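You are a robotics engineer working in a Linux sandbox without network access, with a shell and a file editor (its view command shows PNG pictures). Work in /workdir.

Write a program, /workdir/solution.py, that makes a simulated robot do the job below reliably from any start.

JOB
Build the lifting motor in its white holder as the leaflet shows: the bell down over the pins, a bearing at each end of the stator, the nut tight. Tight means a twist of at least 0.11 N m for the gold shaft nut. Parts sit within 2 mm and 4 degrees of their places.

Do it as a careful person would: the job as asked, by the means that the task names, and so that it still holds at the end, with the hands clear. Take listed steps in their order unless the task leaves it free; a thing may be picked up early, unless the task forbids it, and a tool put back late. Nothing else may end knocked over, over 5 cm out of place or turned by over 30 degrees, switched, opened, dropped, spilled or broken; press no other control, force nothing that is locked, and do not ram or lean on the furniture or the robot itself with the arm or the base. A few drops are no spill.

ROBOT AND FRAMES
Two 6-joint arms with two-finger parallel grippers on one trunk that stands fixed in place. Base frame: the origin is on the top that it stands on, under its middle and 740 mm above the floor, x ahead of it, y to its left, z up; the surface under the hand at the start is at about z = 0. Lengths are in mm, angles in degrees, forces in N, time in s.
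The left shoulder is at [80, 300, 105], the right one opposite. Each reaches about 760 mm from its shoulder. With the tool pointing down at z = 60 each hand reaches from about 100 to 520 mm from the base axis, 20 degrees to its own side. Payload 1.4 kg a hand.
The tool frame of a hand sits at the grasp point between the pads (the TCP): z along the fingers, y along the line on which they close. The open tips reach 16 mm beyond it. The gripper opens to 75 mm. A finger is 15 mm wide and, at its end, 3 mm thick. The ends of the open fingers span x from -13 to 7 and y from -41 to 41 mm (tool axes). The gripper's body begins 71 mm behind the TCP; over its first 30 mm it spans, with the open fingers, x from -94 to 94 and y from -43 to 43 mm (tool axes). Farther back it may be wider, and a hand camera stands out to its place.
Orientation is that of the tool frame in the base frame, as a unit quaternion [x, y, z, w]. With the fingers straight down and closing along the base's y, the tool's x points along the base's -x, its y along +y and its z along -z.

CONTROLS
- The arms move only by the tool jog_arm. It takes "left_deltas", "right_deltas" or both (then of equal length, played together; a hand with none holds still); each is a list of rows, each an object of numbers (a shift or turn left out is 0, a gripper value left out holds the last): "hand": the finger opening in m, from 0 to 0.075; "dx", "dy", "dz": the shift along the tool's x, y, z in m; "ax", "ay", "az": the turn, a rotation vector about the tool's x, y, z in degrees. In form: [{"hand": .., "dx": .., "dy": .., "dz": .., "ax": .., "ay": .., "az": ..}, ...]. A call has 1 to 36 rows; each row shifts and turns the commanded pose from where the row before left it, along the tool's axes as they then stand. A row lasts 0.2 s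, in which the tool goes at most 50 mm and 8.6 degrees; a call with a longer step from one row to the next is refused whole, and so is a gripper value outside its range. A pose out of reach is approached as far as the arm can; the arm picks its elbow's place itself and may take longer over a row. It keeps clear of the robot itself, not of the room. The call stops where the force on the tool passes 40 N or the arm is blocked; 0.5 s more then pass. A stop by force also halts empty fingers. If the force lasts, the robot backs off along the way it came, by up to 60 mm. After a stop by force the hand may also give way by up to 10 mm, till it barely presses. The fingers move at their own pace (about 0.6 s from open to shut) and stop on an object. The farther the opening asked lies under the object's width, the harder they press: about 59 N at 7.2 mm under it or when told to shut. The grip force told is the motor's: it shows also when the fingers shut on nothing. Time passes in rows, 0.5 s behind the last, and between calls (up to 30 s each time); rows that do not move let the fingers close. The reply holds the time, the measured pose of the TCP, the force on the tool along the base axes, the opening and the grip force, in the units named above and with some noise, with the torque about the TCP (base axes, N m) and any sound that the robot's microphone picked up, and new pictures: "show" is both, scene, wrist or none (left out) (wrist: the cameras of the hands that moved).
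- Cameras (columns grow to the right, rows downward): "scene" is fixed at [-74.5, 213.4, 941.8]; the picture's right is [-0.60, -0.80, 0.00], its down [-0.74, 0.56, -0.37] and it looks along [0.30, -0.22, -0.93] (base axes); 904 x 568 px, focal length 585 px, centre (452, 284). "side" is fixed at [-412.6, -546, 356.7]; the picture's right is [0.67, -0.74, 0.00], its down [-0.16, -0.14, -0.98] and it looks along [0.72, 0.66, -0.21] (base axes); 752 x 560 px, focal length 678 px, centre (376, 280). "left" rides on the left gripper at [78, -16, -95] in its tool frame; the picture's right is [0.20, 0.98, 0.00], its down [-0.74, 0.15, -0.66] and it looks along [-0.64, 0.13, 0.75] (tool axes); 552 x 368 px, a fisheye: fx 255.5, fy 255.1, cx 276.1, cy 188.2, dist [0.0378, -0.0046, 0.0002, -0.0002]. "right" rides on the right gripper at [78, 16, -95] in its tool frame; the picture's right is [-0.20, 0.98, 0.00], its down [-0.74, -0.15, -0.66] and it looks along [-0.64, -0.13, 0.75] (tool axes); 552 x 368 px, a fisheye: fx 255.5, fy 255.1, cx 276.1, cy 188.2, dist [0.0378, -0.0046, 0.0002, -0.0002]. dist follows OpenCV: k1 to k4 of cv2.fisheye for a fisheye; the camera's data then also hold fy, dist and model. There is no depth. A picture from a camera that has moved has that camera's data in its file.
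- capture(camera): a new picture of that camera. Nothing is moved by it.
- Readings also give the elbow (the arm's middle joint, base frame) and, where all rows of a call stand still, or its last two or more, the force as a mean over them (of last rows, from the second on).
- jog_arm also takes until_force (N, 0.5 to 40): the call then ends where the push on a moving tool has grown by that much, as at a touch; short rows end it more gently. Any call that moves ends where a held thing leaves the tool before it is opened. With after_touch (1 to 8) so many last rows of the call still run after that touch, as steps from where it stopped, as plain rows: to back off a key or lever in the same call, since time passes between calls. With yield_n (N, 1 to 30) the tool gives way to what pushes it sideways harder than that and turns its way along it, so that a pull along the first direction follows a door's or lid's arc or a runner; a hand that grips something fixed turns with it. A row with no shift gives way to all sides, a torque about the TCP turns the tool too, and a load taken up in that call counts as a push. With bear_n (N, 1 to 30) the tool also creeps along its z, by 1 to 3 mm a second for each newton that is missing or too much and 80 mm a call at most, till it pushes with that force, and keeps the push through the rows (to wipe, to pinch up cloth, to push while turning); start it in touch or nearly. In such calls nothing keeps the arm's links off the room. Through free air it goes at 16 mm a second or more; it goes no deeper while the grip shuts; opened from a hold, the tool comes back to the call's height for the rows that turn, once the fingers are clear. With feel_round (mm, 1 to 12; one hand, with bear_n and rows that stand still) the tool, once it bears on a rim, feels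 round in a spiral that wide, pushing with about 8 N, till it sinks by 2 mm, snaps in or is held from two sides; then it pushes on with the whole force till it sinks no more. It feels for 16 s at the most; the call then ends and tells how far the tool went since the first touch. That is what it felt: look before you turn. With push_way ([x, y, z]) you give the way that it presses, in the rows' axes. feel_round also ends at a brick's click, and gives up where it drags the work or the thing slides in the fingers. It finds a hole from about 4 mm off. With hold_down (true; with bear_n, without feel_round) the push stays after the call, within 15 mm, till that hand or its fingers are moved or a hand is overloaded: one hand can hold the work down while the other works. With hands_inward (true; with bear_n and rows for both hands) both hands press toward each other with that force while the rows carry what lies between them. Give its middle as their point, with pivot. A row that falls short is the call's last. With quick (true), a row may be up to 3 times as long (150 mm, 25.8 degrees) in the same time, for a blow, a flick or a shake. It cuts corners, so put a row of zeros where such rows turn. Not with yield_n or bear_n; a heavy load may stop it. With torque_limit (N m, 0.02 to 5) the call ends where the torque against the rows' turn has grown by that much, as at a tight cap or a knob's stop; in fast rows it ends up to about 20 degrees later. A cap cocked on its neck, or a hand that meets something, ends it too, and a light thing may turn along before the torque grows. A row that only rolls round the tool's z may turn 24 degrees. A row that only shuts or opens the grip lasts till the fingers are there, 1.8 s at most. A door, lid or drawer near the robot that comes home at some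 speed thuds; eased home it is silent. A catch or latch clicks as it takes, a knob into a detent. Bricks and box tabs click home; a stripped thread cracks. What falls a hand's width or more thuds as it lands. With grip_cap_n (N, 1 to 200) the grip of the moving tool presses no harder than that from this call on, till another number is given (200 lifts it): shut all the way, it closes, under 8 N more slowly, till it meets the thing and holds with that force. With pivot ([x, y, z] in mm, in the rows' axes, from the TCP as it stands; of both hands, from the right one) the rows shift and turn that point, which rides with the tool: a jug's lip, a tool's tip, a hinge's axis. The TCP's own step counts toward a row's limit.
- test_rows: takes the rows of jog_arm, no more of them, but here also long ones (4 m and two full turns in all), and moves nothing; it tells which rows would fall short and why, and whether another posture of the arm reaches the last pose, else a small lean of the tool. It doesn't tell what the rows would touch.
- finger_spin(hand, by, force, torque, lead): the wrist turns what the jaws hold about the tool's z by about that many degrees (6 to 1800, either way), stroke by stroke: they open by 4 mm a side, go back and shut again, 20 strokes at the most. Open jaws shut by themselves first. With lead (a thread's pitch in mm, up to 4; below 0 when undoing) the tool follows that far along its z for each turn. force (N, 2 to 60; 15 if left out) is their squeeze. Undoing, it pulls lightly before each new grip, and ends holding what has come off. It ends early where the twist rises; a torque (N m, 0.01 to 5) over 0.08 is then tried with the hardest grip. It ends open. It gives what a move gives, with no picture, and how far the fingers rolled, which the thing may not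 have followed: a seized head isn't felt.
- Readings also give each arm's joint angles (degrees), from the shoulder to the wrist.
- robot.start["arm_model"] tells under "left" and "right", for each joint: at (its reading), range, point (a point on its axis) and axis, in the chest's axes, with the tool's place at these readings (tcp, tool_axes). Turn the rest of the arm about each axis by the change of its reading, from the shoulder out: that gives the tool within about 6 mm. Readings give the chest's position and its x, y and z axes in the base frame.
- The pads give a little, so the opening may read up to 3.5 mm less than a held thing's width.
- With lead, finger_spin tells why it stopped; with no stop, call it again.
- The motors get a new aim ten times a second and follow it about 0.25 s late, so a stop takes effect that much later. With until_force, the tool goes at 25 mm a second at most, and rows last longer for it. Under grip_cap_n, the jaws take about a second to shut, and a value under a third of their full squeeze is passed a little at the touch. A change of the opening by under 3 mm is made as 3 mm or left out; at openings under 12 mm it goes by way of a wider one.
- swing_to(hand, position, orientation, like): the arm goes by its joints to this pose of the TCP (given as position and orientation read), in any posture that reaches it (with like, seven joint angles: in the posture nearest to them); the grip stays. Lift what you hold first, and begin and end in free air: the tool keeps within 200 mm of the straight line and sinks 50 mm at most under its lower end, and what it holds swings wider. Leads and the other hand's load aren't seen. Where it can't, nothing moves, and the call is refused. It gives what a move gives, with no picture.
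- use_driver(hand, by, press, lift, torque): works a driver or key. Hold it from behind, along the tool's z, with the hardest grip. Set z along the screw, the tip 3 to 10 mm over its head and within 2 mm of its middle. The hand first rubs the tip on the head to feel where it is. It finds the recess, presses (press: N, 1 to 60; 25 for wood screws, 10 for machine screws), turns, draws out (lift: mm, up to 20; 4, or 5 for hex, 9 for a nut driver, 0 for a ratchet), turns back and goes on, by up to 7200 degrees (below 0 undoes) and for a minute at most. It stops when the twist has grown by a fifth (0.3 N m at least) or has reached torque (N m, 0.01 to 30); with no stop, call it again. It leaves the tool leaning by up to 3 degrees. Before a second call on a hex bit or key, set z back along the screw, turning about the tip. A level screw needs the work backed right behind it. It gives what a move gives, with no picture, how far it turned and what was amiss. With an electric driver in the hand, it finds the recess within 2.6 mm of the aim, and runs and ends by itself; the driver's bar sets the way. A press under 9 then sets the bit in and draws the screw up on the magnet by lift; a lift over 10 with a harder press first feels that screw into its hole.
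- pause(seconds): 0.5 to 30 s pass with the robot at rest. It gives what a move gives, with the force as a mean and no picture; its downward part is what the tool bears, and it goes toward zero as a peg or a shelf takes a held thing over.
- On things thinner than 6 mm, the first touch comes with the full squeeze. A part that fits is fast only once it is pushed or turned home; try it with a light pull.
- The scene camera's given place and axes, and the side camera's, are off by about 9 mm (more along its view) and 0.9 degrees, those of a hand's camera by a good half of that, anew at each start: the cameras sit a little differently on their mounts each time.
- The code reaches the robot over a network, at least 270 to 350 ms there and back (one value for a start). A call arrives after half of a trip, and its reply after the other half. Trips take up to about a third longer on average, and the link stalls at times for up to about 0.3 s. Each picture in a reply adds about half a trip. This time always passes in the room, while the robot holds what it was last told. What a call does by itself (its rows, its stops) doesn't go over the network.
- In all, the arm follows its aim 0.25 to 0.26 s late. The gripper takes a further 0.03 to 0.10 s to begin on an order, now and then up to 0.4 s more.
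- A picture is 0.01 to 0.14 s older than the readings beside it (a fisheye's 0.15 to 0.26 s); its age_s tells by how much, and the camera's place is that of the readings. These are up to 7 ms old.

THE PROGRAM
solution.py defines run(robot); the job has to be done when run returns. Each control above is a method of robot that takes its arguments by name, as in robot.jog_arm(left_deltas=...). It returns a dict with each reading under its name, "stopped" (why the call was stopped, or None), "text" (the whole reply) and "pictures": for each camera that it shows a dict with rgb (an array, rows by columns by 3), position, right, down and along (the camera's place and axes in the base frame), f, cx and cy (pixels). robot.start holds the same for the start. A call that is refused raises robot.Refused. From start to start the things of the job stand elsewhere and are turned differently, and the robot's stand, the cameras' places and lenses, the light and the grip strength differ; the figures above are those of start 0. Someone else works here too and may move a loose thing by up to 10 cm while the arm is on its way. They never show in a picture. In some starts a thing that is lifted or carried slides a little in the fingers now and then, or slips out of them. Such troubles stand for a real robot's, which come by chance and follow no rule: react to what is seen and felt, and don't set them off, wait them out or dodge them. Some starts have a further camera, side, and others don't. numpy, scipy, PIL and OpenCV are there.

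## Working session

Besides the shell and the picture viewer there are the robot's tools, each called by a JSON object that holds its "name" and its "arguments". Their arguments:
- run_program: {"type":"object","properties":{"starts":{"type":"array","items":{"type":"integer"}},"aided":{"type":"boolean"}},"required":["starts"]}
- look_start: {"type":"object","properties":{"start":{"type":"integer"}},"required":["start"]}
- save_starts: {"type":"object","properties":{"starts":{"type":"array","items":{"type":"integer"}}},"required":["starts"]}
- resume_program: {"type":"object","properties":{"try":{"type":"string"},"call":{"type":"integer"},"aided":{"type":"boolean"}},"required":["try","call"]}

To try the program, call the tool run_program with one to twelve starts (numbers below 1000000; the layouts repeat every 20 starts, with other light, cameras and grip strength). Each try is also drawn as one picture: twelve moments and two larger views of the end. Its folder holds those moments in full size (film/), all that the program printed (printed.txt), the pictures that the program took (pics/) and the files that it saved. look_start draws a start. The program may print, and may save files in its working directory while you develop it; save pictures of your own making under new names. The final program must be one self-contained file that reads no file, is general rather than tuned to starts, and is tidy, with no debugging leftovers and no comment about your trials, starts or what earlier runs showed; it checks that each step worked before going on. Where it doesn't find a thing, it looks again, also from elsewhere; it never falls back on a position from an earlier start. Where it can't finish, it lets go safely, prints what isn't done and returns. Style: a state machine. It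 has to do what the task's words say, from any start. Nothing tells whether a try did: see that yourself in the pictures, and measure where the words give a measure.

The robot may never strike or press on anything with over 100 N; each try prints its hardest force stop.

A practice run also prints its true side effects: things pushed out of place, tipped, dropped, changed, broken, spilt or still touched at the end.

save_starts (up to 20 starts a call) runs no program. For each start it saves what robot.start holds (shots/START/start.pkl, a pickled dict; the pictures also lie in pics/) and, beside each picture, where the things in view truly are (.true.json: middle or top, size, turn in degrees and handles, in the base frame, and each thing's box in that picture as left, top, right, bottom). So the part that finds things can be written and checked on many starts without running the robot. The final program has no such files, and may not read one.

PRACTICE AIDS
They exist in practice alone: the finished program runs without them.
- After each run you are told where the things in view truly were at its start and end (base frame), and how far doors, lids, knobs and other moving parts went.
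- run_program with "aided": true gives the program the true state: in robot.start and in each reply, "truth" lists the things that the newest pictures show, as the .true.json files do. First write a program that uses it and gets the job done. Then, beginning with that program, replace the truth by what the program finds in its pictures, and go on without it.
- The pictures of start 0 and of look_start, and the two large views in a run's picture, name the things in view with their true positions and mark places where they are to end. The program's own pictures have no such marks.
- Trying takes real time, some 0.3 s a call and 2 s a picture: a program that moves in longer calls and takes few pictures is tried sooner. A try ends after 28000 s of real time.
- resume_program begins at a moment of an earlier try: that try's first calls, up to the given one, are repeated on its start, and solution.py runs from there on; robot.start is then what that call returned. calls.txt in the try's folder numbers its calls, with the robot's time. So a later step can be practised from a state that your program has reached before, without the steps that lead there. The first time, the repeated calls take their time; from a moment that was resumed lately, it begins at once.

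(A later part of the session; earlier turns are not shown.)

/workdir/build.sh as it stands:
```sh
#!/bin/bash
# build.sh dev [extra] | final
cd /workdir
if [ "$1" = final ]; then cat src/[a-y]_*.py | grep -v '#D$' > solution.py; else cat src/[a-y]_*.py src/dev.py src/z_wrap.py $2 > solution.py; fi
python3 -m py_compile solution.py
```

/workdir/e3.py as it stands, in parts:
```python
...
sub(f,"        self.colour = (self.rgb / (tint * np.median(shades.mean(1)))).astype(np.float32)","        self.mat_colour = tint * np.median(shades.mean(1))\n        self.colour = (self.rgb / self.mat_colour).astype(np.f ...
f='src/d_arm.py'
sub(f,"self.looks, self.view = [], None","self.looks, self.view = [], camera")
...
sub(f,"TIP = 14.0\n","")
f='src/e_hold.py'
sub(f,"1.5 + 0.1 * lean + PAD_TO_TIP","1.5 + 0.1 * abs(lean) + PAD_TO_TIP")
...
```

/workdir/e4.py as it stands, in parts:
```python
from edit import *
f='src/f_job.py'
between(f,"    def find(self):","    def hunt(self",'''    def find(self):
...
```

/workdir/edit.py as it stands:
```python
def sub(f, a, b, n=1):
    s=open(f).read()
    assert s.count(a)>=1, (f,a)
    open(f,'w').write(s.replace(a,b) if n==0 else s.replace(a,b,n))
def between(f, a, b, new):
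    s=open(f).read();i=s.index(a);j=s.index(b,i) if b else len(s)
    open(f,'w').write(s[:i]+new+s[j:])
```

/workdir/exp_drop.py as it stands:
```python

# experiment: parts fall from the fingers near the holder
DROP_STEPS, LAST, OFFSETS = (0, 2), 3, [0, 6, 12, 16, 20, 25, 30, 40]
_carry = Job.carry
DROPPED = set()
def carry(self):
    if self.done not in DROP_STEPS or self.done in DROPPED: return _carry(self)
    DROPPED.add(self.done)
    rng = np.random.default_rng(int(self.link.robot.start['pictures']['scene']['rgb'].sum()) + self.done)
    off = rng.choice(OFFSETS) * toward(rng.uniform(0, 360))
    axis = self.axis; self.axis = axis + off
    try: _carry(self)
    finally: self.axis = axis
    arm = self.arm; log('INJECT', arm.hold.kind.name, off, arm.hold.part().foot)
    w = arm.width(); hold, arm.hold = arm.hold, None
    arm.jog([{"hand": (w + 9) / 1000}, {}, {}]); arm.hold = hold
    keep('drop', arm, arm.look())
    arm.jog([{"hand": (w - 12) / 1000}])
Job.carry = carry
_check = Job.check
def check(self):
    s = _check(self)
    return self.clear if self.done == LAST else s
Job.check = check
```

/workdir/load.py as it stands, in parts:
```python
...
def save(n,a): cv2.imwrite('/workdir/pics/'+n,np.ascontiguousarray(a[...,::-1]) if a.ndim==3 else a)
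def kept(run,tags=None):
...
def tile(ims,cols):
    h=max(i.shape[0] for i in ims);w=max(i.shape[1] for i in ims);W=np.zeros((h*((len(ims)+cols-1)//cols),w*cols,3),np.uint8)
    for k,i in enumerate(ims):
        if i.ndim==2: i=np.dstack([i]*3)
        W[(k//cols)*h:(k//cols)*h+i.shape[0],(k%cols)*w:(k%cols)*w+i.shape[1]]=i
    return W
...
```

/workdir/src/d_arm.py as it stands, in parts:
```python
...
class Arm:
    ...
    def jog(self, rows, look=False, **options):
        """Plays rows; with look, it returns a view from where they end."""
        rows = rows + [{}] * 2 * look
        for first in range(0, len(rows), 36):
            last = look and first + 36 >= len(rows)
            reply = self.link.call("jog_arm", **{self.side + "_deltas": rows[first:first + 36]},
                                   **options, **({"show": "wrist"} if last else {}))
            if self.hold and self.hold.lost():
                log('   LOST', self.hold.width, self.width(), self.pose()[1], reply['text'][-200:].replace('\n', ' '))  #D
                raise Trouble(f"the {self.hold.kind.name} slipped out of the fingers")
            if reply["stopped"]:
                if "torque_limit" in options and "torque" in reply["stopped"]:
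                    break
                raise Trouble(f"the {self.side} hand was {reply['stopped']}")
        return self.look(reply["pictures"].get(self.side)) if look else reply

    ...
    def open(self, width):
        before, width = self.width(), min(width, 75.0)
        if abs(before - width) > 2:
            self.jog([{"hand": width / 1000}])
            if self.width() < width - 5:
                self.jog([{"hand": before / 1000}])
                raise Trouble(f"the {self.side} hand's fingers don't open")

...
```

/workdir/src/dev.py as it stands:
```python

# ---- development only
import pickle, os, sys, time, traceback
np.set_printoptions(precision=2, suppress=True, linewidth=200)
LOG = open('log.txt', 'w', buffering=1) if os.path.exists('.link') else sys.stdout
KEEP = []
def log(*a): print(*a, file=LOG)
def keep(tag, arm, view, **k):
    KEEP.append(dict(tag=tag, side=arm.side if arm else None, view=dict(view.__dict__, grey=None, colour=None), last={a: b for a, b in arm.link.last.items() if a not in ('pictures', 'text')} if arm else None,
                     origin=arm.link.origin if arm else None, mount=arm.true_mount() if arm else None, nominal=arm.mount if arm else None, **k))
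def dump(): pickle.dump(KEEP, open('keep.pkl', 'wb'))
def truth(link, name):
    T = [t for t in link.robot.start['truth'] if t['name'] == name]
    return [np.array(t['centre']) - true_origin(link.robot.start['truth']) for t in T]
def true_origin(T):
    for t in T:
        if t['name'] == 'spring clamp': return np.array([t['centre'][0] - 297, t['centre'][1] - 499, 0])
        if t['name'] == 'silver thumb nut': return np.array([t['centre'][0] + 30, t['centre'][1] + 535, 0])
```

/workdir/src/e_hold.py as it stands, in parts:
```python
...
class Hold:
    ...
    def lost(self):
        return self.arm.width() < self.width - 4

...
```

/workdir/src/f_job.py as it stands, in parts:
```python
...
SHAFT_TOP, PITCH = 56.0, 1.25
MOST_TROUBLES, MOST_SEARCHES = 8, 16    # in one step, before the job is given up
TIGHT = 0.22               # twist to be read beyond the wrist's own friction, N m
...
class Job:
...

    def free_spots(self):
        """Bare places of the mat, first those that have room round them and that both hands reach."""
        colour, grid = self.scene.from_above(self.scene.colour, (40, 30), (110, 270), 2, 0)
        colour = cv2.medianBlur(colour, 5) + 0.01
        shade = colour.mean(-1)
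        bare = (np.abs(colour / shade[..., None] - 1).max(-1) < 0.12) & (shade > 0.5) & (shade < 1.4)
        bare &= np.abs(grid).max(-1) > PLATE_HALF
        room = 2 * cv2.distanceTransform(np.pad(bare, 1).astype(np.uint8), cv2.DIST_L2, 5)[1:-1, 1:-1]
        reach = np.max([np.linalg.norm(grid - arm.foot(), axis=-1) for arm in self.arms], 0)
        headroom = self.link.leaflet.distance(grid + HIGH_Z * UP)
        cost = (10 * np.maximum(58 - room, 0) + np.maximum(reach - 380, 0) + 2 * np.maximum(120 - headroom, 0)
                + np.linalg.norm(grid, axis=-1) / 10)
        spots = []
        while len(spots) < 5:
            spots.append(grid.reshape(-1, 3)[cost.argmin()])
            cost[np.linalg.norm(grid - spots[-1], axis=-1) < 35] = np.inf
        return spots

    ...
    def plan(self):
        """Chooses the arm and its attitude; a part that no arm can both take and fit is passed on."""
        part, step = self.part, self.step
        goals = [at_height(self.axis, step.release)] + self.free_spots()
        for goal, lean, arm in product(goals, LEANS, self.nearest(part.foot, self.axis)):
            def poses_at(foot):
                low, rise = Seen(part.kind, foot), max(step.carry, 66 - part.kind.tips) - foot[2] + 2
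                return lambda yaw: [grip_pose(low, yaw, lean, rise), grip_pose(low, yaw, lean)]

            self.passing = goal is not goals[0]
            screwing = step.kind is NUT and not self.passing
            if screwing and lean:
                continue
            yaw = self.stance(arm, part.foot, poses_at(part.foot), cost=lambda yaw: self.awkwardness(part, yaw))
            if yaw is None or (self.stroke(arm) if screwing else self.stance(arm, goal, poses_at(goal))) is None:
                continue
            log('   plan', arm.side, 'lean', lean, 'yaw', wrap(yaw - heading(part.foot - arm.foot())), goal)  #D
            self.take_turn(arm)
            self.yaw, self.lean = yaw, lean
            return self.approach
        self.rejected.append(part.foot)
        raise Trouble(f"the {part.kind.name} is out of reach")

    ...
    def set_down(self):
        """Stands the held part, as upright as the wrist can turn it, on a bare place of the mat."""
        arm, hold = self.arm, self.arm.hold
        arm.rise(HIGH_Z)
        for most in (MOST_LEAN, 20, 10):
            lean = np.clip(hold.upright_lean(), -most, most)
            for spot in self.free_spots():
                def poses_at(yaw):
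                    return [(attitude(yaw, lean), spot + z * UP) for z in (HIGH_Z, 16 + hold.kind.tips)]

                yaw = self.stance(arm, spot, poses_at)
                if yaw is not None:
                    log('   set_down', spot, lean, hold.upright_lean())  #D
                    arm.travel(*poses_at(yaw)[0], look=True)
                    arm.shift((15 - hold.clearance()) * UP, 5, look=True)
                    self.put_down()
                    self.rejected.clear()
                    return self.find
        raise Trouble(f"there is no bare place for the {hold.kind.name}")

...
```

```bash
cd /workdir; for s in 0 1 2 3 5 10; do echo == $s; grep -E "INJECT|stray|pick_up [lr]|LOST|TROUBLE|   put_down|   set_down|   plan" runs/035_start$s/log.txt | cut -c1-150 | sed -E 's/([0-9]\.[0-9]{1})[0-9]+/\1/g' | awk '/INJECT/{skip=2; print; next} skip>0{skip--; next} {print}'; done
```

```text
== 0
   plan right lean 0 yaw 0.0 [ 0.  0. 15.]
INJECT 1 [  47.2 -138.9   66.8]
   stray [ 118. -100.    0.] [111.6 -97.3  29.4 ] 179.1 44.3 0.6
   pick_up right True 80.0 -32.0 0
   set_down [-14. 102.   0.] 32.0 147.1
   put_down 9.5 [-0.3 -0.2 -0.6]
   stray [  2. 130.   0.] [ -9.6 104.7  24.5] 97.1 64.1 0.5
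   pick_up left True -64.0 32.0 0
   set_down [94. 74.  0.] -32.0 -64.9
   put_down 0.1 [ 0.4  0.9 -0.3]
   plan left lean 0 yaw -80.0 [ 0.  0. 15.]
INJECT 2 [ 32.7 130.3   63.5]
   plan left lean 0 yaw 0.0 [ 0.  0. 15.]
INJECT 3 [ 29.5 115.1  66.5]
   plan left lean 0 yaw 0.0 [ 0.  0. 15.]
INJECT 4 [ -5.1 137.9  71.0]
   plan left lean 0 yaw 0.0 [ 0.  0. 15.]
   set_down [94. 74.  0.] 0.4 0.4
   put_down 0.9 [-1.3  1.1 -0.4]
== 1
   plan right lean 0 yaw 80.0 [ 0.  0. 15.]
INJECT 1 [ -12.2 -132.7   65.9 ]
   plan right lean 0 yaw 60.0 [ 0.  0. 15.]
INJECT 2 [  25.7 -119.9   66.4]
   plan right lean 0 yaw 100.0 [ 0.  0. 15.]
INJECT 3 [  -8.9 -101.2    65.4]
TROUBLE the stator is out of reach
   stray [ 56. -68.   0.] [ 54.2 -68.9  30.7] 175.4 -35.6 0.5
   pick_up right True 120.0 -18.0 0
   set_down [  0. 102.   0.] 32.0 165.9
   put_down -1.6 [0.2 0.6 0.2]
   plan right lean 0 yaw 60.0 [ 0.  0. 15.]
   stray [ 16. 128.   0.] [ 13.8 126.1  29.5] 178.7 21.5 0.7
   pick_up left True -16.0 32.0 0
   set_down [ 90. 172.   0.] -32.0 -147.7
   put_down -0.6 [ 0.7  0.3 -0.8]
   stray [ 98. 170.   0.] [113.3 182.6  26.3] 101.9 -141.0 0.5
   pick_up left True 80.0 32.0 0
   set_down [  0. 102.   0.] -32.0 -69.7
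   put_down -2.7 [ 2.8 -1.9  0.1]
   plan right lean 0 yaw 40.0 [ 0.  0. 15.]
INJECT 4 [  22.7 -114.8   63.5]
   plan right lean 0 yaw 100.0 [ 0.  0. 15.]
   set_down [  0. 102.   0.] 0.0 0.0
   put_down 0.0 [-1.2 -0.4 -1.6]
== 2
   plan right lean 0 yaw 0.0 [ 0.  0. 15.]
INJECT 1 [  -8.2 -105.7   65.8]
   plan right lean 0 yaw 0.0 [ 0.  0. 15.]
INJECT 2 [-13.0 -98.4  68.5]
   stray [ 34. -62.   0.] [  8.4 -83.4  25.2] 97.7 33.1 0.6
   pick_up right True -8.0 0.0 0
   set_down [-10. 102.   0.] 32.0 98.2
   put_down -0.7 [ 1.1  2.3 -1. ]
   stray [  6. 116.   0.] [-6.9 94.0 24.5] 94.3 62.2 0.5
   pick_up left True -72.0 32.0 0
   set_down [94. 74.  0.] -32.0 -62.3
   put_down 0.8 [ 0.  -0.7 -2.1]
   plan left lean 0 yaw -60.0 [ 0.  0. 15.]
INJECT 3 [ -6.9 115.2   65.0]
   plan left lean 0 yaw 0.0 [ 0.  0. 15.]
INJECT 4 [  5.1 118.9  64.6]
   plan left lean 0 yaw 0.0 [ 0.  0. 15.]
   stray [-56. 184.   0.] [-58.9 180.6  29.5] 178.8 54.3 0.5
   pick_up left True -24.0 32.0 0
   set_down [-10. 102.   0.] -32.0 -147.6
   put_down -0.6 [ 0.1  1.7 -1. ]
   plan left lean 0 yaw 0.0 [ 0.  0. 15.]
   stray [  4. 100.   0.] [-13.5  79.4  24.2] 96.3 54.4 0.5
   pick_up left True -72.0 32.0 0
   set_down [94. 74.  0.] -32.0 -64.2
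   put_down 0.8 [-1.7  3.1 -1.5]
   plan left lean 0 yaw -40.0 [ 0.  0. 15.]
   set_down [-10. 102.   0.] 0.2 0.2
   put_down -0.1 [ 1.9 -2.2  2. ]
== 3
   plan right lean 0 yaw 0.0 [ 0.  0. 15.]
   LOST 44.4 0.0 [102.2   21.1  85.8] st position: [-0.0, -0.0, 105.0] chest axes: [[1.0, 0.0, 0.0], [0.0, 1.0, 0.0], [0.0, 0.0, 1.0]] stopped in ro
TROUBLE the stator slipped out of the fingers
   plan right lean 0 yaw 0.0 [ 0.  0. 15.]
   LOST 44.4 0.0 [90.4 25.5 79.2] st position: [-0.0, -0.0, 105.0] chest axes: [[1.0, 0.0, 0.0], [0.0, 1.0, 0.0], [0.0, 0.0, 1.0]] stopped in row 6
TROUBLE the stator slipped out of the fingers
   plan right lean 0 yaw 0.0 [ 0.  0. 15.]
INJECT 1 [   8.7 -102.8   69.4]
   plan right lean 0 yaw -60.0 [ 0.  0. 15.]
INJECT 2 [  50.2  -117.8   67.4]
   plan right lean 0 yaw 0.0 [ 0.  0. 15.]
   stray [ 122. -106.    0.] [ 118.4 -105.3   29.5] 178.7 82.0 0.6
   pick_up right True -24.0 32.0 0
   set_down [ 30. 102.   0.] -32.0 -147.4
   put_down -0.5 [-0.1 -0.4 -1.8]
   plan right lean 0 yaw 0.0 [ 0.  0. 15.]
   stray [ 48. 112.   0.] [63.4 97.0 26.7] 101.1 159.7 0.3
   pick_up right True -80.0 32.0 0
   set_down [ 74. 184.   0.] -32.0 -68.9
   put_down -1.7 [1.6 0.8 0.1]
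   plan right lean 0 yaw 0.0 [ 0.  0. 15.]
   LOST 43.2 33.8 [  10.5 -109.3  105.1] right_elbow: [-73.1, -329.0, 318.0] right joints allow a turn about the tool's z of: [130.0, -120.0] chest
TROUBLE the stator slipped out of the fingers
   plan right lean 0 yaw 0.0 [ 0.  0. 15.]
   stray [ 94. -68.   0.] [ 89.5 -68.3  29.4] 178.9 57.7 0.6
   pick_up right True 64.0 -32.0 0
   set_down [ 30. 102.   0.] 32.0 146.7
   put_down -0.7 [0.6 0.3 0.5]
   stray [ 32. 102.   0.] [16.8 79.8 24.4] 97.5 62.9 0.5
   pick_up left True 120.0 -32.0 0
   set_down [ 94. 148.   0.] 32.0 65.3
   put_down 1.6 [-0.6 -0.4 -1.9]
   plan right lean 0 yaw 0.0 [ 0.  0. 15.]
INJECT 4 [  27.2 -120.2   67.6]
   plan right lean 0 yaw -60.0 [ 0.  0. 15.]
   set_down [ 30. 102.   0.] 0.2 0.2
   put_down 0.0 [1.4 1.6 1.7]
== 5
   plan right lean 0 yaw -60.0 [ 0.  0. 15.]
INJECT 1 [  48.4 -117.0   64.8]
   plan right lean 0 yaw 40.0 [ 0.  0. 15.]
INJECT 2 [  -9.8 -105.7   67.3]
   plan right lean 0 yaw 0.0 [ 0.  0. 15.]
INJECT 3 [  17.6 -119.8   66.0]
   stray [   2. -144.    0.] [   3.2 -140.7   26.1 ] 101.2 -129.2 0.4
   pick_up right True 0.0 0.0 0
   set_down [  58. -100.    0.] -32.0 -101.3
   put_down -1.4 [-1.2 -0.4  0.4]
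   stray [  74. -112.    0.] [  49.9 -104.     24.6] 96.4 -28.5 0.5
   pick_up right True 88.0 15.0 0
   set_down [ -14. -102.    0.] -32.0 -81.5
   put_down 3.1 [1.4 0.4 2.1]
   plan right lean 0 yaw 0.0 [ 0.  0. 15.]
INJECT 4 [  10.9 -102.8   68.0]
   stray [ 30. -64.   0.] [ 18.5 -90.3  24.6] 98.2 70.1 0.5
   pick_up right True 16.0 0.0 0
   set_down [ -12. -146.    0.] 32.0 98.1
   put_down -1.8 [ 0.2 -1.9  0.7]
   stray [   4. -140.    0.] [ -20.6 -151.5   24.9] 98.1 20.4 0.6
   pick_up right True -40.0 -15.0 0
   set_down [ 68. -96.   0.] 32.0 82.9
   put_down -0.9 [-0.7  1.4  1.1]
   plan right lean 0 yaw 20.0 [ 0.  0. 15.]
   set_down [-22.  94.   0.] -0.1 -0.1
   put_down -0.2 [-0.7 -3.1 -2. ]
== 10
   plan right lean 0 yaw 60.0 [ 0.  0. 15.]
INJECT 1 [  44.5 -108.6   67.5 ]
   plan right lean 0 yaw 0.0 [ 0.  0. 15.]
INJECT 2 [  -6.7 -119.6   66.0]
   plan right lean 0 yaw 0.0 [ 0.  0. 15.]
INJECT 3 [  31.9 -109.0   67.4]
   stray [110. -92.   0.] [101.2 -90.8  30.  ] 177.4 87.0 0.7
   pick_up right True -40.0 32.0 0
   set_down [ -14. -102.    0.] -32.0 -147.3
   put_down -0.4 [ 0.7  2.8 -0.8]
   stray [-24. -86.   0.] [-32.3  -82.2  26.5 ] 102.3 -56.0 0.5
   pick_up right True 72.0 32.0 0
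   set_down [-14. 102.   0.] -32.0 -70.2
   put_down -1.7 [-0.8 -4.5 -2.1]
   plan left lean 0 yaw 0.0 [ 0.  0. 15.]
INJECT 4 [ -9.9 130.3  67.1]
   plan left lean 0 yaw 0.0 [ 0.  0. 15.]
TROUBLE there is no bare place for the stator
TROUBLE there is no bare place for the stator
TROUBLE there is no bare place for the stator
TROUBLE there is no bare place for the stator
TROUBLE there is no bare place for the stator
TROUBLE there is no bare place for the stator
TROUBLE there is no bare place for the stator
TROUBLE there is no bare place for the stator
TROUBLE there is no bare place for the stator
   put_down -0.6 [ 0.1 -1.4  1. ]
```

```bash
cd /workdir; cat > /tmp/e.py <<'E'
exec(open('/workdir/edit.py').read())
f='src/f_job.py'
sub(f, '''    def free_spots(self):
        """Bare places of the mat, first those that have room round them and that both hands reach."""''', '''    def free_spots(self, arms):
        """Bare places of the mat, first those that have room round them and that all these arms reach."""''')
sub(f, "axis=-1) for arm in self.arms], 0)", "axis=-1) for arm in arms], 0)")
sub(f, "+ self.free_spots()\n", "+ self.free_spots(self.arms)\n")
sub(f, "            for spot in self.free_spots():", "            for spot in self.free_spots(self.arms) + self.free_spots([arm]):")
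sub(f, "MOST_TROUBLES, MOST_SEARCHES = 8, 16 ", "MOST_TROUBLES, MOST_SEARCHES = 14, 36")
sub('src/e_hold.py', "self.width - 4", "self.width - 6")
sub('src/d_arm.py', ", reply['text'][-200:].replace('\\n', ' '))", ")")
E
python3 /tmp/e.py; grep -n "MOST_TROUBLES, " src/f_job.py; ./build.sh dev exp_drop.py
```

```text
29:MOST_TROUBLES, MOST_SEARCHES = 14, 36   # in one step, before the job is given up
```

{"name": "run_program", "arguments": {"starts": [12,14,15,16,17,18,19,6]}}

```text
start 12: the program ran to its end; ended at 813 s after 479 calls; force stops 0; side effects: none; picture: runs/036_start12/film.png
truly, at the start (base frame, mm): red motor bell middle [159.0, 87.0, 24.0], turned -51.0 degrees; ball bearing middle [393.0, 178.0, 24.0], turned -58.0 degrees; wound stator middle [239.0, -201.0, 16.0], turned 168.0 degrees; ball bearing middle [446.0, 93.0, 24.0], turned -58.0 degrees; gold shaft nut middle [419.0, 136.0, 28.0], turned 122.0 degrees; leaflet middle [501.0, -203.0, 133.0], turned -86.0 degrees; bearing peg board middle [419.0, 136.0, 13.0], turned -58.0 degrees; green cell middle [284.0, -461.0, 41.0], turned 90.0 degrees; spring clamp middle [531.0, 439.0, 13.0], turned 125.0 degrees; green cell middle [284.0, -507.0, 41.0], turned 90.0 degrees; wooden cell rack middle [284.0, -530.0, 15.0], turned -90.0 degrees; green cell middle [284.0, -553.0, 41.0], turned 90.0 degrees; green cell middle [284.0, -599.0, 41.0], turned 90.0 degrees; silver thumb nut middle [204.0, -595.0, 8.0], turned 90.0 degrees
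truly, at the end (base frame, mm): red motor bell middle [234.0, -60.0, 32.0], turned -29.0 degrees; ball bearing middle [234.0, -61.0, 19.0], turned -103.0 degrees; wound stator middle [234.0, -61.0, 31.0], turned 130.0 degrees; ball bearing middle [446.0, 93.0, 24.0], turned -58.0 degrees; gold shaft nut middle [419.0, 136.0, 28.0], turned 122.0 degrees; green cell middle [284.0, -461.0, 41.0], turned 90.0 degrees; green cell middle [284.0, -507.0, 41.0], turned 90.0 degrees; green cell middle [284.0, -553.0, 41.0], turned 90.0 degrees; wooden cell rack middle [284.0, -530.0, 15.0], turned -90.0 degrees; silver thumb nut middle [204.0, -595.0, 8.0], turned 90.0 degrees; green cell middle [284.0, -599.0, 41.0], turned 90.0 degrees; bearing peg board middle [419.0, 136.0, 13.0], turned -58.0 degrees; white pack shell middle [249.0, -730.0, 49.0], turned -90.0 degrees; spring clamp middle [531.0, 439.0, 13.0], turned 125.0 degrees; leaflet middle [501.0, -203.0, 133.0], turned -86.0 degrees
carry: the bell slipped out of the fingers
carry: the stator slipped out of the fingers
pick_up: the fingers didn't shut on the fallen stator
Not done: the upper bearing; the nut, tight

start 14: the program ran to its end; ended at 698 s after 410 calls; force stops 0; side effects: none; picture: runs/036_start14/film.png
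truly, at the start (base frame, mm): red motor bell middle [206.0, 138.0, 24.0], turned -20.0 degrees; ball bearing middle [429.0, 263.0, 24.0], turned -122.0 degrees; wound stator middle [199.0, -169.0, 16.0], turned -14.0 degrees; ball bearing middle [376.0, 178.0, 24.0], turned -122.0 degrees; gold shaft nut middle [403.0, 220.0, 28.0], turned 58.0 degrees; bearing peg board middle [403.0, 220.0, 13.0], turned -122.0 degrees; green cell middle [284.0, -411.0, 41.0], turned 90.0 degrees; green cell middle [284.0, -457.0, 41.0], turned 90.0 degrees; wooden cell rack middle [284.0, -480.0, 15.0], turned -90.0 degrees; green cell middle [284.0, -503.0, 41.0], turned 90.0 degrees; leaflet middle [466.0, -113.0, 133.0], turned -82.0 degrees; spring clamp middle [531.0, 489.0, 13.0], turned 125.0 degrees; green cell middle [284.0, -549.0, 41.0], turned 90.0 degrees; silver thumb nut middle [204.0, -545.0, 8.0], turned 90.0 degrees; white pack shell middle [249.0, -680.0, 49.0], turned -90.0 degrees; leaflet middle [538.0, -680.0, 133.0], turned -90.0 degrees
truly, at the end (base frame, mm): red motor bell middle [234.0, -10.0, 32.0], turned -30.0 degrees; ball bearing middle [431.0, 252.0, 24.0], turned -112.0 degrees; wound stator middle [233.0, -11.0, 31.0], turned 1.0 degrees; ball bearing middle [234.0, -10.0, 19.0], turned 122.0 degrees; gold shaft nut middle [404.0, 210.0, 28.0], turned 56.0 degrees; green cell middle [284.0, -411.0, 41.0], turned 90.0 degrees; green cell middle [284.0, -457.0, 41.0], turned 90.0 degrees; green cell middle [284.0, -503.0, 41.0], turned 90.0 degrees; wooden cell rack middle [284.0, -480.0, 15.0], turned -90.0 degrees; green cell middle [284.0, -549.0, 41.0], turned 90.0 degrees; silver thumb nut middle [204.0, -545.0, 8.0], turned 90.0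 degrees; bearing peg board middle [403.0, 211.0, 13.0], turned -123.0 degrees; white pack shell middle [249.0, -680.0, 49.0], turned -90.0 degrees; spring clamp middle [531.0, 489.0, 13.0], turned 125.0 degrees; leaflet middle [466.0, -113.0, 133.0], turned -82.0 degrees; leaflet middle [538.0, -680.0, 133.0], turned -90.0 degrees
carry: the bell slipped out of the fingers
grip: the fingers didn't shut on the bearing
carry: the stator slipped out of the fingers
Not done: the upper bearing; the nut, tight

start 15: the program ran to its end; ended at 433 s after 276 calls; force stops 0; side effects: none; picture: runs/036_start15/film.png
truly, at the start (base frame, mm): red motor bell middle [94.0, 69.0, 24.0], turned 40.0 degrees; ball bearing middle [311.0, 198.0, 24.0], turned -78.0 degrees; wound stator middle [238.0, -139.0, 16.0], turned -123.0 degrees; ball bearing middle [332.0, 100.0, 24.0], turned -78.0 degrees; gold shaft nut middle [321.0, 149.0, 28.0], turned 102.0 degrees; green cell middle [284.0, -361.0, 41.0], turned 90.0 degrees; green cell middle [284.0, -407.0, 41.0], turned 90.0 degrees; bearing peg board middle [321.0, 149.0, 13.0], turned -78.0 degrees; wooden cell rack middle [284.0, -430.0, 15.0], turned -90.0 degrees; green cell middle [284.0, -453.0, 41.0], turned 90.0 degrees; green cell middle [284.0, -499.0, 41.0], turned 90.0 degrees; spring clamp middle [531.0, 539.0, 13.0], turned 125.0 degrees; silver thumb nut middle [204.0, -495.0, 8.0], turned 90.0 degrees; leaflet middle [559.0, 3.0, 133.0], turned -88.0 degrees; leaflet middle [538.0, -630.0, 133.0], turned -90.0 degrees; white pack shell middle [249.0, -630.0, 49.0], turned -90.0 degrees
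truly, at the end (base frame, mm): red motor bell middle [234.0, 40.0, 32.0], turned -90.0 degrees; ball bearing middle [311.0, 198.0, 24.0], turned -78.0 degrees; wound stator middle [234.0, 40.0, 31.0], turned -65.0 degrees; ball bearing middle [234.0, 40.0, 19.0], turned -96.0 degrees; gold shaft nut middle [321.0, 149.0, 28.0], turned 102.0 degrees; green cell middle [284.0, -361.0, 41.0], turned 90.0 degrees; green cell middle [284.0, -407.0, 41.0], turned 90.0 degrees; green cell middle [284.0, -453.0, 41.0], turned 90.0 degrees; wooden cell rack middle [284.0, -430.0, 15.0], turned -90.0 degrees; green cell middle [284.0, -499.0, 41.0], turned 90.0 degrees; silver thumb nut middle [204.0, -495.0, 8.0], turned 90.0 degrees; white pack shell middle [249.0, -630.0, 49.0], turned -90.0 degrees; bearing peg board middle [321.0, 149.0, 13.0], turned -78.0 degrees; spring clamp middle [531.0, 539.0, 13.0], turned 125.0 degrees; leaflet middle [538.0, -630.0, 133.0], turned -90.0 degrees
carry: the bell slipped out of the fingers
carry: the stator slipped out of the fingers
Not done: the upper bearing; the nut, tight

start 16: the program ran to its end; ended at 715 s after 417 calls; force stops 0; side effects: none; picture: runs/036_start16/film.png
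truly, at the start (base frame, mm): red motor bell middle [116.0, -3.0, 24.0], turned -12.0 degrees; ball bearing middle [389.0, 192.0, 24.0], turned -87.0 degrees; wound stator middle [78.0, -85.0, 16.0], turned -170.0 degrees; ball bearing middle [395.0, 92.0, 24.0], turned -87.0 degrees; gold shaft nut middle [392.0, 142.0, 28.0], turned 93.0 degrees; green cell middle [284.0, -411.0, 41.0], turned 90.0 degrees; bearing peg board middle [392.0, 142.0, 13.0], turned -87.0 degrees; green cell middle [284.0, -457.0, 41.0], turned 90.0 degrees; leaflet middle [565.0, -128.0, 133.0], turned -86.0 degrees; wooden cell rack middle [284.0, -480.0, 15.0], turned -90.0 degrees; green cell middle [284.0, -503.0, 41.0], turned 90.0 degrees; spring clamp middle [531.0, 489.0, 13.0], turned 125.0 degrees; green cell middle [284.0, -549.0, 41.0], turned 90.0 degrees; silver thumb nut middle [204.0, -545.0, 8.0], turned 90.0 degrees; leaflet middle [538.0, -680.0, 133.0], turned -90.0 degrees; white pack shell middle [249.0, -680.0, 49.0], turned -90.0 degrees
truly, at the end (base frame, mm): red motor bell middle [233.0, -10.0, 32.0], turned -91.0 degrees; wound stator middle [233.0, -10.0, 31.0], turned -38.0 degrees; ball bearing middle [395.0, 92.0, 24.0], turned -87.0 degrees; gold shaft nut middle [392.0, 142.0, 28.0], turned 93.0 degrees; green cell middle [284.0, -411.0, 41.0], turned 90.0 degrees; green cell middle [284.0, -457.0, 41.0], turned 90.0 degrees; green cell middle [284.0, -503.0, 41.0], turned 90.0 degrees; wooden cell rack middle [284.0, -480.0, 15.0], turned -90.0 degrees; green cell middle [284.0, -549.0, 41.0], turned 90.0 degrees; silver thumb nut middle [204.0, -545.0, 8.0], turned 90.0 degrees; white pack shell middle [249.0, -680.0, 49.0], turned -90.0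 degrees; bearing peg board middle [392.0, 142.0, 13.0], turned -87.0 degrees; spring clamp middle [531.0, 489.0, 13.0], turned 125.0 degrees; leaflet middle [565.0, -128.0, 133.0], turned -86.0 degrees; leaflet middle [538.0, -680.0, 133.0], turned -90.0 degrees
carry: the bell slipped out of the fingers
carry: the stator slipped out of the fingers
Not done: the upper bearing; the nut, tight

start 17: the program ran to its end; ended at 671 s after 413 calls; force stops 0; side effects: none; picture: runs/036_start17/film.png
truly, at the start (base frame, mm): red motor bell middle [125.0, 53.0, 24.0], turned 148.0 degrees; ball bearing middle [370.0, 83.0, 24.0], turned -110.0 degrees; wound stator middle [77.0, -141.0, 16.0], turned 128.0 degrees; ball bearing middle [336.0, -11.0, 24.0], turned -110.0 degrees; gold shaft nut middle [353.0, 36.0, 28.0], turned 70.0 degrees; spring clamp middle [531.0, 389.0, 13.0], turned 125.0 degrees; leaflet middle [581.0, -129.0, 133.0], turned -91.0 degrees; green cell middle [284.0, -511.0, 41.0], turned 90.0 degrees; bearing peg board middle [353.0, 36.0, 13.0], turned -110.0 degrees; green cell middle [284.0, -557.0, 41.0], turned 90.0 degrees; wooden cell rack middle [284.0, -580.0, 15.0], turned -90.0 degrees; green cell middle [284.0, -603.0, 41.0], turned 90.0 degrees; green cell middle [284.0, -649.0, 41.0], turned 90.0 degrees; silver thumb nut middle [204.0, -645.0, 8.0], turned 90.0 degrees
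truly, at the end (base frame, mm): red motor bell middle [234.0, -110.0, 32.0], turned 89.0 degrees; ball bearing middle [233.0, -110.0, 19.0], turned 138.0 degrees; wound stator middle [234.0, -110.0, 31.0], turned -20.0 degrees; ball bearing middle [336.0, -11.0, 24.0], turned -110.0 degrees; gold shaft nut middle [353.0, 36.0, 28.0], turned 70.0 degrees; green cell middle [284.0, -511.0, 41.0], turned 90.0 degrees; green cell middle [284.0, -557.0, 41.0], turned 90.0 degrees; wooden cell rack middle [284.0, -580.0, 15.0], turned -90.0 degrees; green cell middle [284.0, -603.0, 41.0], turned 90.0 degrees; silver thumb nut middle [204.0, -645.0, 8.0], turned 90.0 degrees; green cell middle [284.0, -649.0, 41.0], turned 90.0 degrees; bearing peg board middle [353.0, 36.0, 13.0], turned -110.0 degrees; spring clamp middle [531.0, 389.0, 13.0], turned 125.0 degrees; white pack shell middle [249.0, -780.0, 49.0], turned -90.0 degrees
carry: the bell slipped out of the fingers
carry: the stator slipped out of the fingers
Not done: the upper bearing; the nut, tight

start 18: the program ran to its end; ended at 841 s after 475 calls; force stops 0; side effects: none; picture: runs/036_start18/film.png
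truly, at the start (base frame, mm): red motor bell middle [258.0, 139.0, 24.0], turned -83.0 degrees; ball bearing middle [313.0, 318.0, 24.0], turned -110.0 degrees; wound stator middle [122.0, -105.0, 16.0], turned -3.0 degrees; ball bearing middle [279.0, 224.0, 24.0], turned -110.0 degrees; gold shaft nut middle [296.0, 271.0, 28.0], turned 70.0 degrees; bearing peg board middle [296.0, 271.0, 13.0], turned -110.0 degrees; green cell middle [334.0, -411.0, 41.0], turned 90.0 degrees; leaflet middle [500.0, -145.0, 133.0], turned -83.0 degrees; green cell middle [334.0, -457.0, 41.0], turned 90.0 degrees; wooden cell rack middle [334.0, -480.0, 15.0], turned -90.0 degrees; green cell middle [334.0, -503.0, 41.0], turned 90.0 degrees; green cell middle [334.0, -549.0, 41.0], turned 90.0 degrees; spring clamp middle [581.0, 489.0, 13.0], turned 125.0 degrees; silver thumb nut middle [254.0, -545.0, 8.0], turned 90.0 degrees; white pack shell middle [299.0, -680.0, 49.0], turned -90.0 degrees; leaflet middle [588.0, -680.0, 133.0], turned -90.0 degrees
truly, at the end (base frame, mm): red motor bell middle [283.0, -10.0, 32.0], turned -92.0 degrees; ball bearing middle [313.0, 318.0, 24.0], turned -110.0 degrees; wound stator middle [284.0, -10.0, 31.0], turned 105.0 degrees; ball bearing middle [284.0, -10.0, 19.0], turned -152.0 degrees; gold shaft nut middle [295.0, 271.0, 28.0], turned 70.0 degrees; green cell middle [334.0, -411.0, 41.0], turned 90.0 degrees; green cell middle [334.0, -457.0, 41.0], turned 90.0 degrees; green cell middle [334.0, -503.0, 41.0], turned 90.0 degrees; wooden cell rack middle [334.0, -480.0, 15.0], turned -90.0 degrees; silver thumb nut middle [254.0, -545.0, 8.0], turned 90.0 degrees; green cell middle [334.0, -549.0, 41.0], turned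 90.0 degrees; bearing peg board middle [295.0, 271.0, 13.0], turned -110.0 degrees; white pack shell middle [299.0, -680.0, 49.0], turned -90.0 degrees; leaflet middle [501.0, -145.0, 133.0], turned -83.0 degrees; spring clamp middle [581.0, 489.0, 13.0], turned 125.0 degrees; leaflet middle [588.0, -680.0, 133.0], turned -90.0 degrees
carry: the bell slipped out of the fingers
carry: the stator slipped out of the fingers
plan: the stator is out of reach
pick_up: the fallen stator is out of reach
plan: the stator is out of reach
Not done: the upper bearing; the nut, tight

start 19: the program ran to its end; ended at 773 s after 481 calls; force stops 0; side effects: none; picture: runs/036_start19/film.png
truly, at the start (base frame, mm): red motor bell middle [222.0, 96.0, 24.0], turned 135.0 degrees; ball bearing middle [346.0, 260.0, 24.0], turned -105.0 degrees; wound stator middle [142.0, -184.0, 16.0], turned -125.0 degrees; ball bearing middle [320.0, 164.0, 24.0], turned -105.0 degrees; gold shaft nut middle [333.0, 212.0, 28.0], turned 75.0 degrees; bearing peg board middle [333.0, 212.0, 13.0], turned -105.0 degrees; green cell middle [334.0, -411.0, 41.0], turned 90.0 degrees; green cell middle [334.0, -457.0, 41.0], turned 90.0 degrees; wooden cell rack middle [334.0, -480.0, 15.0], turned -90.0 degrees; green cell middle [334.0, -503.0, 41.0], turned 90.0 degrees; green cell middle [334.0, -549.0, 41.0], turned 90.0 degrees; spring clamp middle [581.0, 489.0, 13.0], turned 125.0 degrees; silver thumb nut middle [254.0, -545.0, 8.0], turned 90.0 degrees; leaflet middle [550.0, 22.0, 133.0], turned -100.0 degrees; white pack shell middle [299.0, -680.0, 49.0], turned -90.0 degrees; leaflet middle [588.0, -680.0, 133.0], turned -90.0 degrees
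truly, at the end (base frame, mm): red motor bell middle [284.0, -10.0, 32.0], turned 89.0 degrees; ball bearing middle [285.0, -10.0, 19.0], turned -154.0 degrees; wound stator middle [285.0, -10.0, 31.0], turned -41.0 degrees; ball bearing middle [321.0, 166.0, 24.0], turned -105.0 degrees; gold shaft nut middle [334.0, 214.0, 28.0], turned 75.0 degrees; green cell middle [334.0, -411.0, 41.0], turned 90.0 degrees; green cell middle [334.0, -457.0, 41.0], turned 90.0 degrees; green cell middle [334.0, -503.0, 41.0], turned 90.0 degrees; wooden cell rack middle [334.0, -480.0, 15.0], turned -90.0 degrees; silver thumb nut middle [254.0, -545.0, 8.0], turned 90.0 degrees; green cell middle [334.0, -549.0, 41.0], turned 90.0 degrees; bearing peg board middle [334.0, 215.0, 13.0], turned -105.0 degrees; white pack shell middle [299.0, -680.0, 49.0], turned -90.0 degrees; spring clamp middle [581.0, 489.0, 13.0], turned 125.0 degrees
carry: the bell slipped out of the fingers
carry: the stator slipped out of the fingers
Not done: the upper bearing; the nut, tight

start 6: the program ran to its end; ended at 855 s after 532 calls; force stops 0; side effects: none; picture: runs/036_start6/film.png
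truly, at the start (base frame, mm): red motor bell middle [121.0, -88.0, 24.0], turned -59.0 degrees; ball bearing middle [386.0, 183.0, 24.0], turned -109.0 degrees; wound stator middle [392.0, -254.0, 16.0], turned -138.0 degrees; ball bearing middle [355.0, 88.0, 24.0], turned -109.0 degrees; gold shaft nut middle [371.0, 135.0, 28.0], turned 71.0 degrees; bearing peg board middle [371.0, 135.0, 13.0], turned -109.0 degrees; spring clamp middle [581.0, 389.0, 13.0], turned 125.0 degrees; green cell middle [334.0, -511.0, 41.0], turned 90.0 degrees; leaflet middle [583.0, -120.0, 133.0], turned -96.0 degrees; green cell middle [334.0, -557.0, 41.0], turned 90.0 degrees; wooden cell rack middle [334.0, -580.0, 15.0], turned -90.0 degrees; green cell middle [334.0, -603.0, 41.0], turned 90.0 degrees; green cell middle [334.0, -649.0, 41.0], turned 90.0 degrees; silver thumb nut middle [254.0, -645.0, 8.0], turned 90.0 degrees
truly, at the end (base frame, mm): red motor bell middle [284.0, -110.0, 32.0], turned -150.0 degrees; ball bearing middle [386.0, 183.0, 24.0], turned -109.0 degrees; wound stator middle [285.0, -109.0, 31.0], turned -156.0 degrees; ball bearing middle [285.0, -110.0, 19.0], turned -135.0 degrees; gold shaft nut middle [370.0, 136.0, 28.0], turned 71.0 degrees; green cell middle [334.0, -511.0, 41.0], turned 90.0 degrees; green cell middle [334.0, -557.0, 41.0], turned 90.0 degrees; wooden cell rack middle [334.0, -580.0, 15.0], turned -90.0 degrees; green cell middle [334.0, -603.0, 41.0], turned 90.0 degrees; bearing peg board middle [370.0, 136.0, 13.0], turned -109.0 degrees; silver thumb nut middle [254.0, -645.0, 8.0], turned 90.0 degrees; green cell middle [334.0, -649.0, 41.0], turned 90.0 degrees; spring clamp middle [581.0, 389.0, 13.0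], turned 125.0 degrees; white pack shell middle [299.0, -780.0, 49.0], turned -90.0 degrees
carry: the bell slipped out of the fingers
carry: the stator slipped out of the fingers
pick_up: the fingers didn't shut on the fallen stator
Not done: the upper bearing; the nut, tight
```

```bash
cd /workdir; grep -v "lock " runs/036_start14/log.txt | grep -B32 -A30 "TROUBLE the fingers didn't shut on the bearing" | cut -c1-170
```

```text
   spokes off 0.34299247842521297
        settle [ 0.76  0.15 -4.87] [-0.47 -0.07 -0.01] [60.6 28.3 84.9 64.5 89.3 12.9] [-0.1 -0.3  0. ]
     watch [-0.65  0.2  17.21] [-0.01 -0.31] still 0.12 0.68 slid [-0.03  0.13  0.24] 0.0 0.66 [ 0.1 -0.4 -1.5] 56.8
   spokes off 0.7939678291780758
 235.5 lower 146
     watch [-0.49 -0.05 13.61] [-0.14 -0.12] still 0.16 0.65 slid [-0.13  0.16  0.38] -0.2 0.65 [-0.69  0.01 -0.6 ] 56.8
   lower 5.1 push 1.5 stuck 0
     watch [-0.19 -0.41 11.11] [-0.22  0.01] still 0.10 0.60 slid [ 0.1  -0.01 -0.15] 0.3 0.59 [-0.16 -0.26  0.52] 56.8
   lower 3.6 push 2.6 stuck 0
     watch [-0.2  -0.35  8.14] [-0.22  0.08] still 0.12 0.56 slid [-1.02  0.17  1.6 ] -1.5 0.61 [ 0.26 -0.4   2.93] 56.8
   lower 5.6 push 5.3 stuck 0
 242.4 release 149
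 247.8 check 152
   CHECK [-0.3  -0.34  7.7 ] [0.3  0.29] 0.8125 -0.3048811942716725
   axis [-0.35 -0.17  0.  ]
 249.1 find 153
   found [(array([195.4, 272.6,  20. ]), 1.0), (array([142.5, 187.4,  20. ]), 1.0), (array([153.1, 189.1,   0. ]), 1.0), (array([207.1, 276.2,   0. ]), 1.0)]
 254.7 plan 155
   plan left lean 0 yaw 0.0 [-0.35 -0.17 17.5 ]
 254.7 approach 157
   found [(array([192.5, 274.4,  20. ]), 1.0), (array([141.2, 192.5,  20. ]), 0.77), (array([143.5, 183.6,   0. ]), 0.62)]
 262.2 grip 159
        settle [ -3.05   1.19 -38.98] [ 0.4   0.27 -0.23] [ 6.1 29.6 74.1 73.1 89.3 -1.1] [-4.52  0.28 -1.79]
        settle [-0.7   0.84 -2.81] [ 0.02 -0.17 -0.22] [ 6.2 30.3 81.4 65.7 89.6 -0.9] [3.2 0.3 0.6]
   pre [191.93 273.3   19.96] 0.8688524590163934 [1.18 0.05 0.45] False
        settle [ -1.18  -0.05 -11.95] [ 0.13 -0.41  0.12] [ 6.2 30.5 81.7 65.3 89.6 -1.3] [-0.6  0.1  0.7]
        settle [ 0.69 -0.78  0.61] [-0.2  -0.16  0.13] [ 6.3 30.6 84.4 62.4 89.9 -1.1] [2.5 0.  1.4]
        settle [ 0.96 -1.37  3.84] [-0.2  -0.16  0.13] [ 6.2 30.5 85.2 61.5 89.8 -1.2] [-2.2  0.6 -0.7]
        settle [ 0.52 -0.29  2.26] [-0.2  -0.16  0.24] [ 6.3 30.5 84.9 61.9 89.8 -1.1] [-3.4  1.6 -1.9]
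        settle [0.43 0.01 1.67] [-0.2   0.07 -0.21] [ 6.3 30.4 84.8 61.9 89.8 -0.8] [ 0.3  0.8 -0.5]
   pre [191.7  273.72  19.93] 0.8360655737704918 [-0.18 -0.66 -0.85] False
   gripped [194.42 277.32  19.93] 0.21311475409836064 0.0 [192.2  273.88  39.54]
TROUBLE the fingers didn't shut on the bearing
 274.6 recover 169
 279.7 find 171
   found [(array([142.1, 178.6,  20. ]), 1.0), (array([197.5, 262.3,  20. ]), 1.0), (array([209.2, 265.6,   0. ]), 1.0), (array([152.6, 180.2,   0. ]), 1.0)]
 283.0 plan 173
   plan left lean 0 yaw 80.0 [-0.35 -0.17 17.5 ]
 283.0 approach 175
   found [(array([141.9, 178.6,  20. ]), 1.0), (array([197.3, 262.1,  20. ]), 1.0)]
 290.7 grip 177
        settle [  3.12   0.85 -43.12] [0.34 0.86 0.05] [16.3 15.2 94.3 67.9 89.4 72.6] [-2.62  1.34 -0.83]
        settle [-2.79  1.59 -2.98] [ 0.05  0.44 -0.1 ] [16.3 18.5 99.3 60.1 89.6 72.7] [-1.4  0.5  0.2]
   pre [141.95 178.61  20.02] 1.0 [ 0.87 -1.61 -0.48] True
        settle [ -0.87   1.61 -11.02] [-0.06  0.19  0.05] [ 16.1  18.6 100.1  59.6  89.5  72.6] [ 0.1 -1.1  1.5]
        settle [ 0.73 -0.01 -0.58] [-0.21  0.23 -0.11] [ 15.9  18.8 102.3  57.2  89.5  72.5] [0.4 0.4 0.7]
   pre [141.98 178.6   20.03] 1.0 [-0.01 -0.12 -0.14] True
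   gripped [141.64 179.04  20.03] 1.0 20.7 [141.44 178.72  34.54]
     watch [141.64 179.04  20.03] [-0.02 -0.12] still 0.01 1.00 slid [ 0.02 -0.01 -0.04] -0.1 1.00 [-0.64 -0.06  0.28] 20.7
 299.5 lift 184
     watch [141.17 179.38  29.  ] [ 0.42 -0.23] still 0.02 1.00 slid [ 0.02 -0.03 -0.06] -0.1 1.00 [-0.67 -0.33 -1.66] 20.7
     watch [139.96 180.13  61.54] [ 0.45 -0.26] still 0.10 0.95 slid [ 0.01 -0.04 -0.17] -0.0 0.95 [ 0.34 -0.24 -1.44] 20.7
 304.9 carry 186
     watch [ 0.15  3.27 65.2 ] [-0.06  0.54] still 0.11 0.85 slid [ 0.03  0.   -0.19] -0.1 0.87 [-2.18  4.27 -1.6 ] 20.7
 310.9 align 188
        settle [-0.48 -3.58 -2.2 ] [ 0.54  0.06 -0.69] [61.6 27.2 79.8 70.6 89.3  2. ] [-2.18  4.27 -1.6 ]
        settle [ 0.05 -0.67 -1.65] [ 0.39  0.01 -0.02] [61.9 27.9 78.9 71.  89.3  1.7] [-1.   2.1 -1.3]
     watch [-0.13  0.32 62.45] [0.12 0.08] still 0.13 0.85 slid [ 0.03 -0.07 -0.24] -0.1 0.87 [-1.5  2.6 -0.9] 20.7
        settle [-0.26 -0.51 -3.45] [ 0.08 -0.12  0.09] [62.  28.1 78.9 71.1 89.4  1.6] [-1.5  2.6 -0.9]
        settle [ 0.05 -0.71 -2.01] [-0.18 -0.1   0.03] [62.  28.4 78.9 71.1 89.4  1.7] [-1.9  5.2 -1.2]
        settle [ 0.24 -0.04 -1.11] [-0.24 -0.2   0.19] [62.1 28.5 78.8 71.  89.4  1.7] [-0.4  0.7 -1.6]
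        settle [-0.84  1.03  0.92] [-0.07  0.1   0.19] [62.1 28.6 79.2 70.3 89.5  1.7] [ 0.6 -1.5  1.1]
        settle [ 0.17 -0.47  1.76] [-0.28 -0.04  0.19] [62.1 28.6 79.5 70.3 89.5  1.7] [ 1.5 -2.2  1.1]
```

```bash
cd /workdir; cat > t14.py <<'E'
from load import *
K=kept('036_start14',['hover','pre','grip'])
K=[k for k in K if 255<k['last']['clock']<301]
ims=[]
for k in K:
    v=k['view'];print(k['tag'],k['last']['clock'],v.locked,v.tool[1].round(1),k['last']['left_position'],k['last']['left_gripper_width'],k['last']['left_ft_force'])
    ims.append(cv2.resize(v.rgb[30:330,100:460],None,fx=1.15,fy=1.15,interpolation=cv2.INTER_CUBIC))
save('m.png',tile(ims,3))
E
OMP_NUM_THREADS=1 python3 t14.py
```

```text
hover 262.2 False [195.6 273.2  87. ] [430.0, 259.4, 92.3] 43.9 [-3.0, 0.1, -1.1]
pre 265.4 False [193.1 273.4  48.4] [428.0, 259.5, 53.6] 43.9 [-0.6, 0.1, 0.7]
pre 271.7 False [191.5 273.1  35.6] [426.6, 259.2, 40.8] 43.9 [0.1, -0.3, -1.1]
grip 274.6 False [192.2 273.9  39.5] [427.2, 260.0, 44.8] 0.0 [-0.9, 1.0, -0.8]
hover 290.7 True [138.8 177.7  91.1] [372.0, 163.1, 94.0] 43.9 [-2.1, 1.7, -0.6]
pre 293.7 True [142.8 177.   47.5] [376.5, 163.7, 50.1] 43.9 [0.1, -1.1, 1.5]
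pre 296.6 True [142.  178.5  36.4] [375.6, 165.2, 39.1] 43.9 [0.2, -0.8, 1.4]
grip 299.5 True [141.4 178.7  34.5] [375.0, 165.3, 37.0] 20.7 [-0.1, -0.1, 0.5]
```

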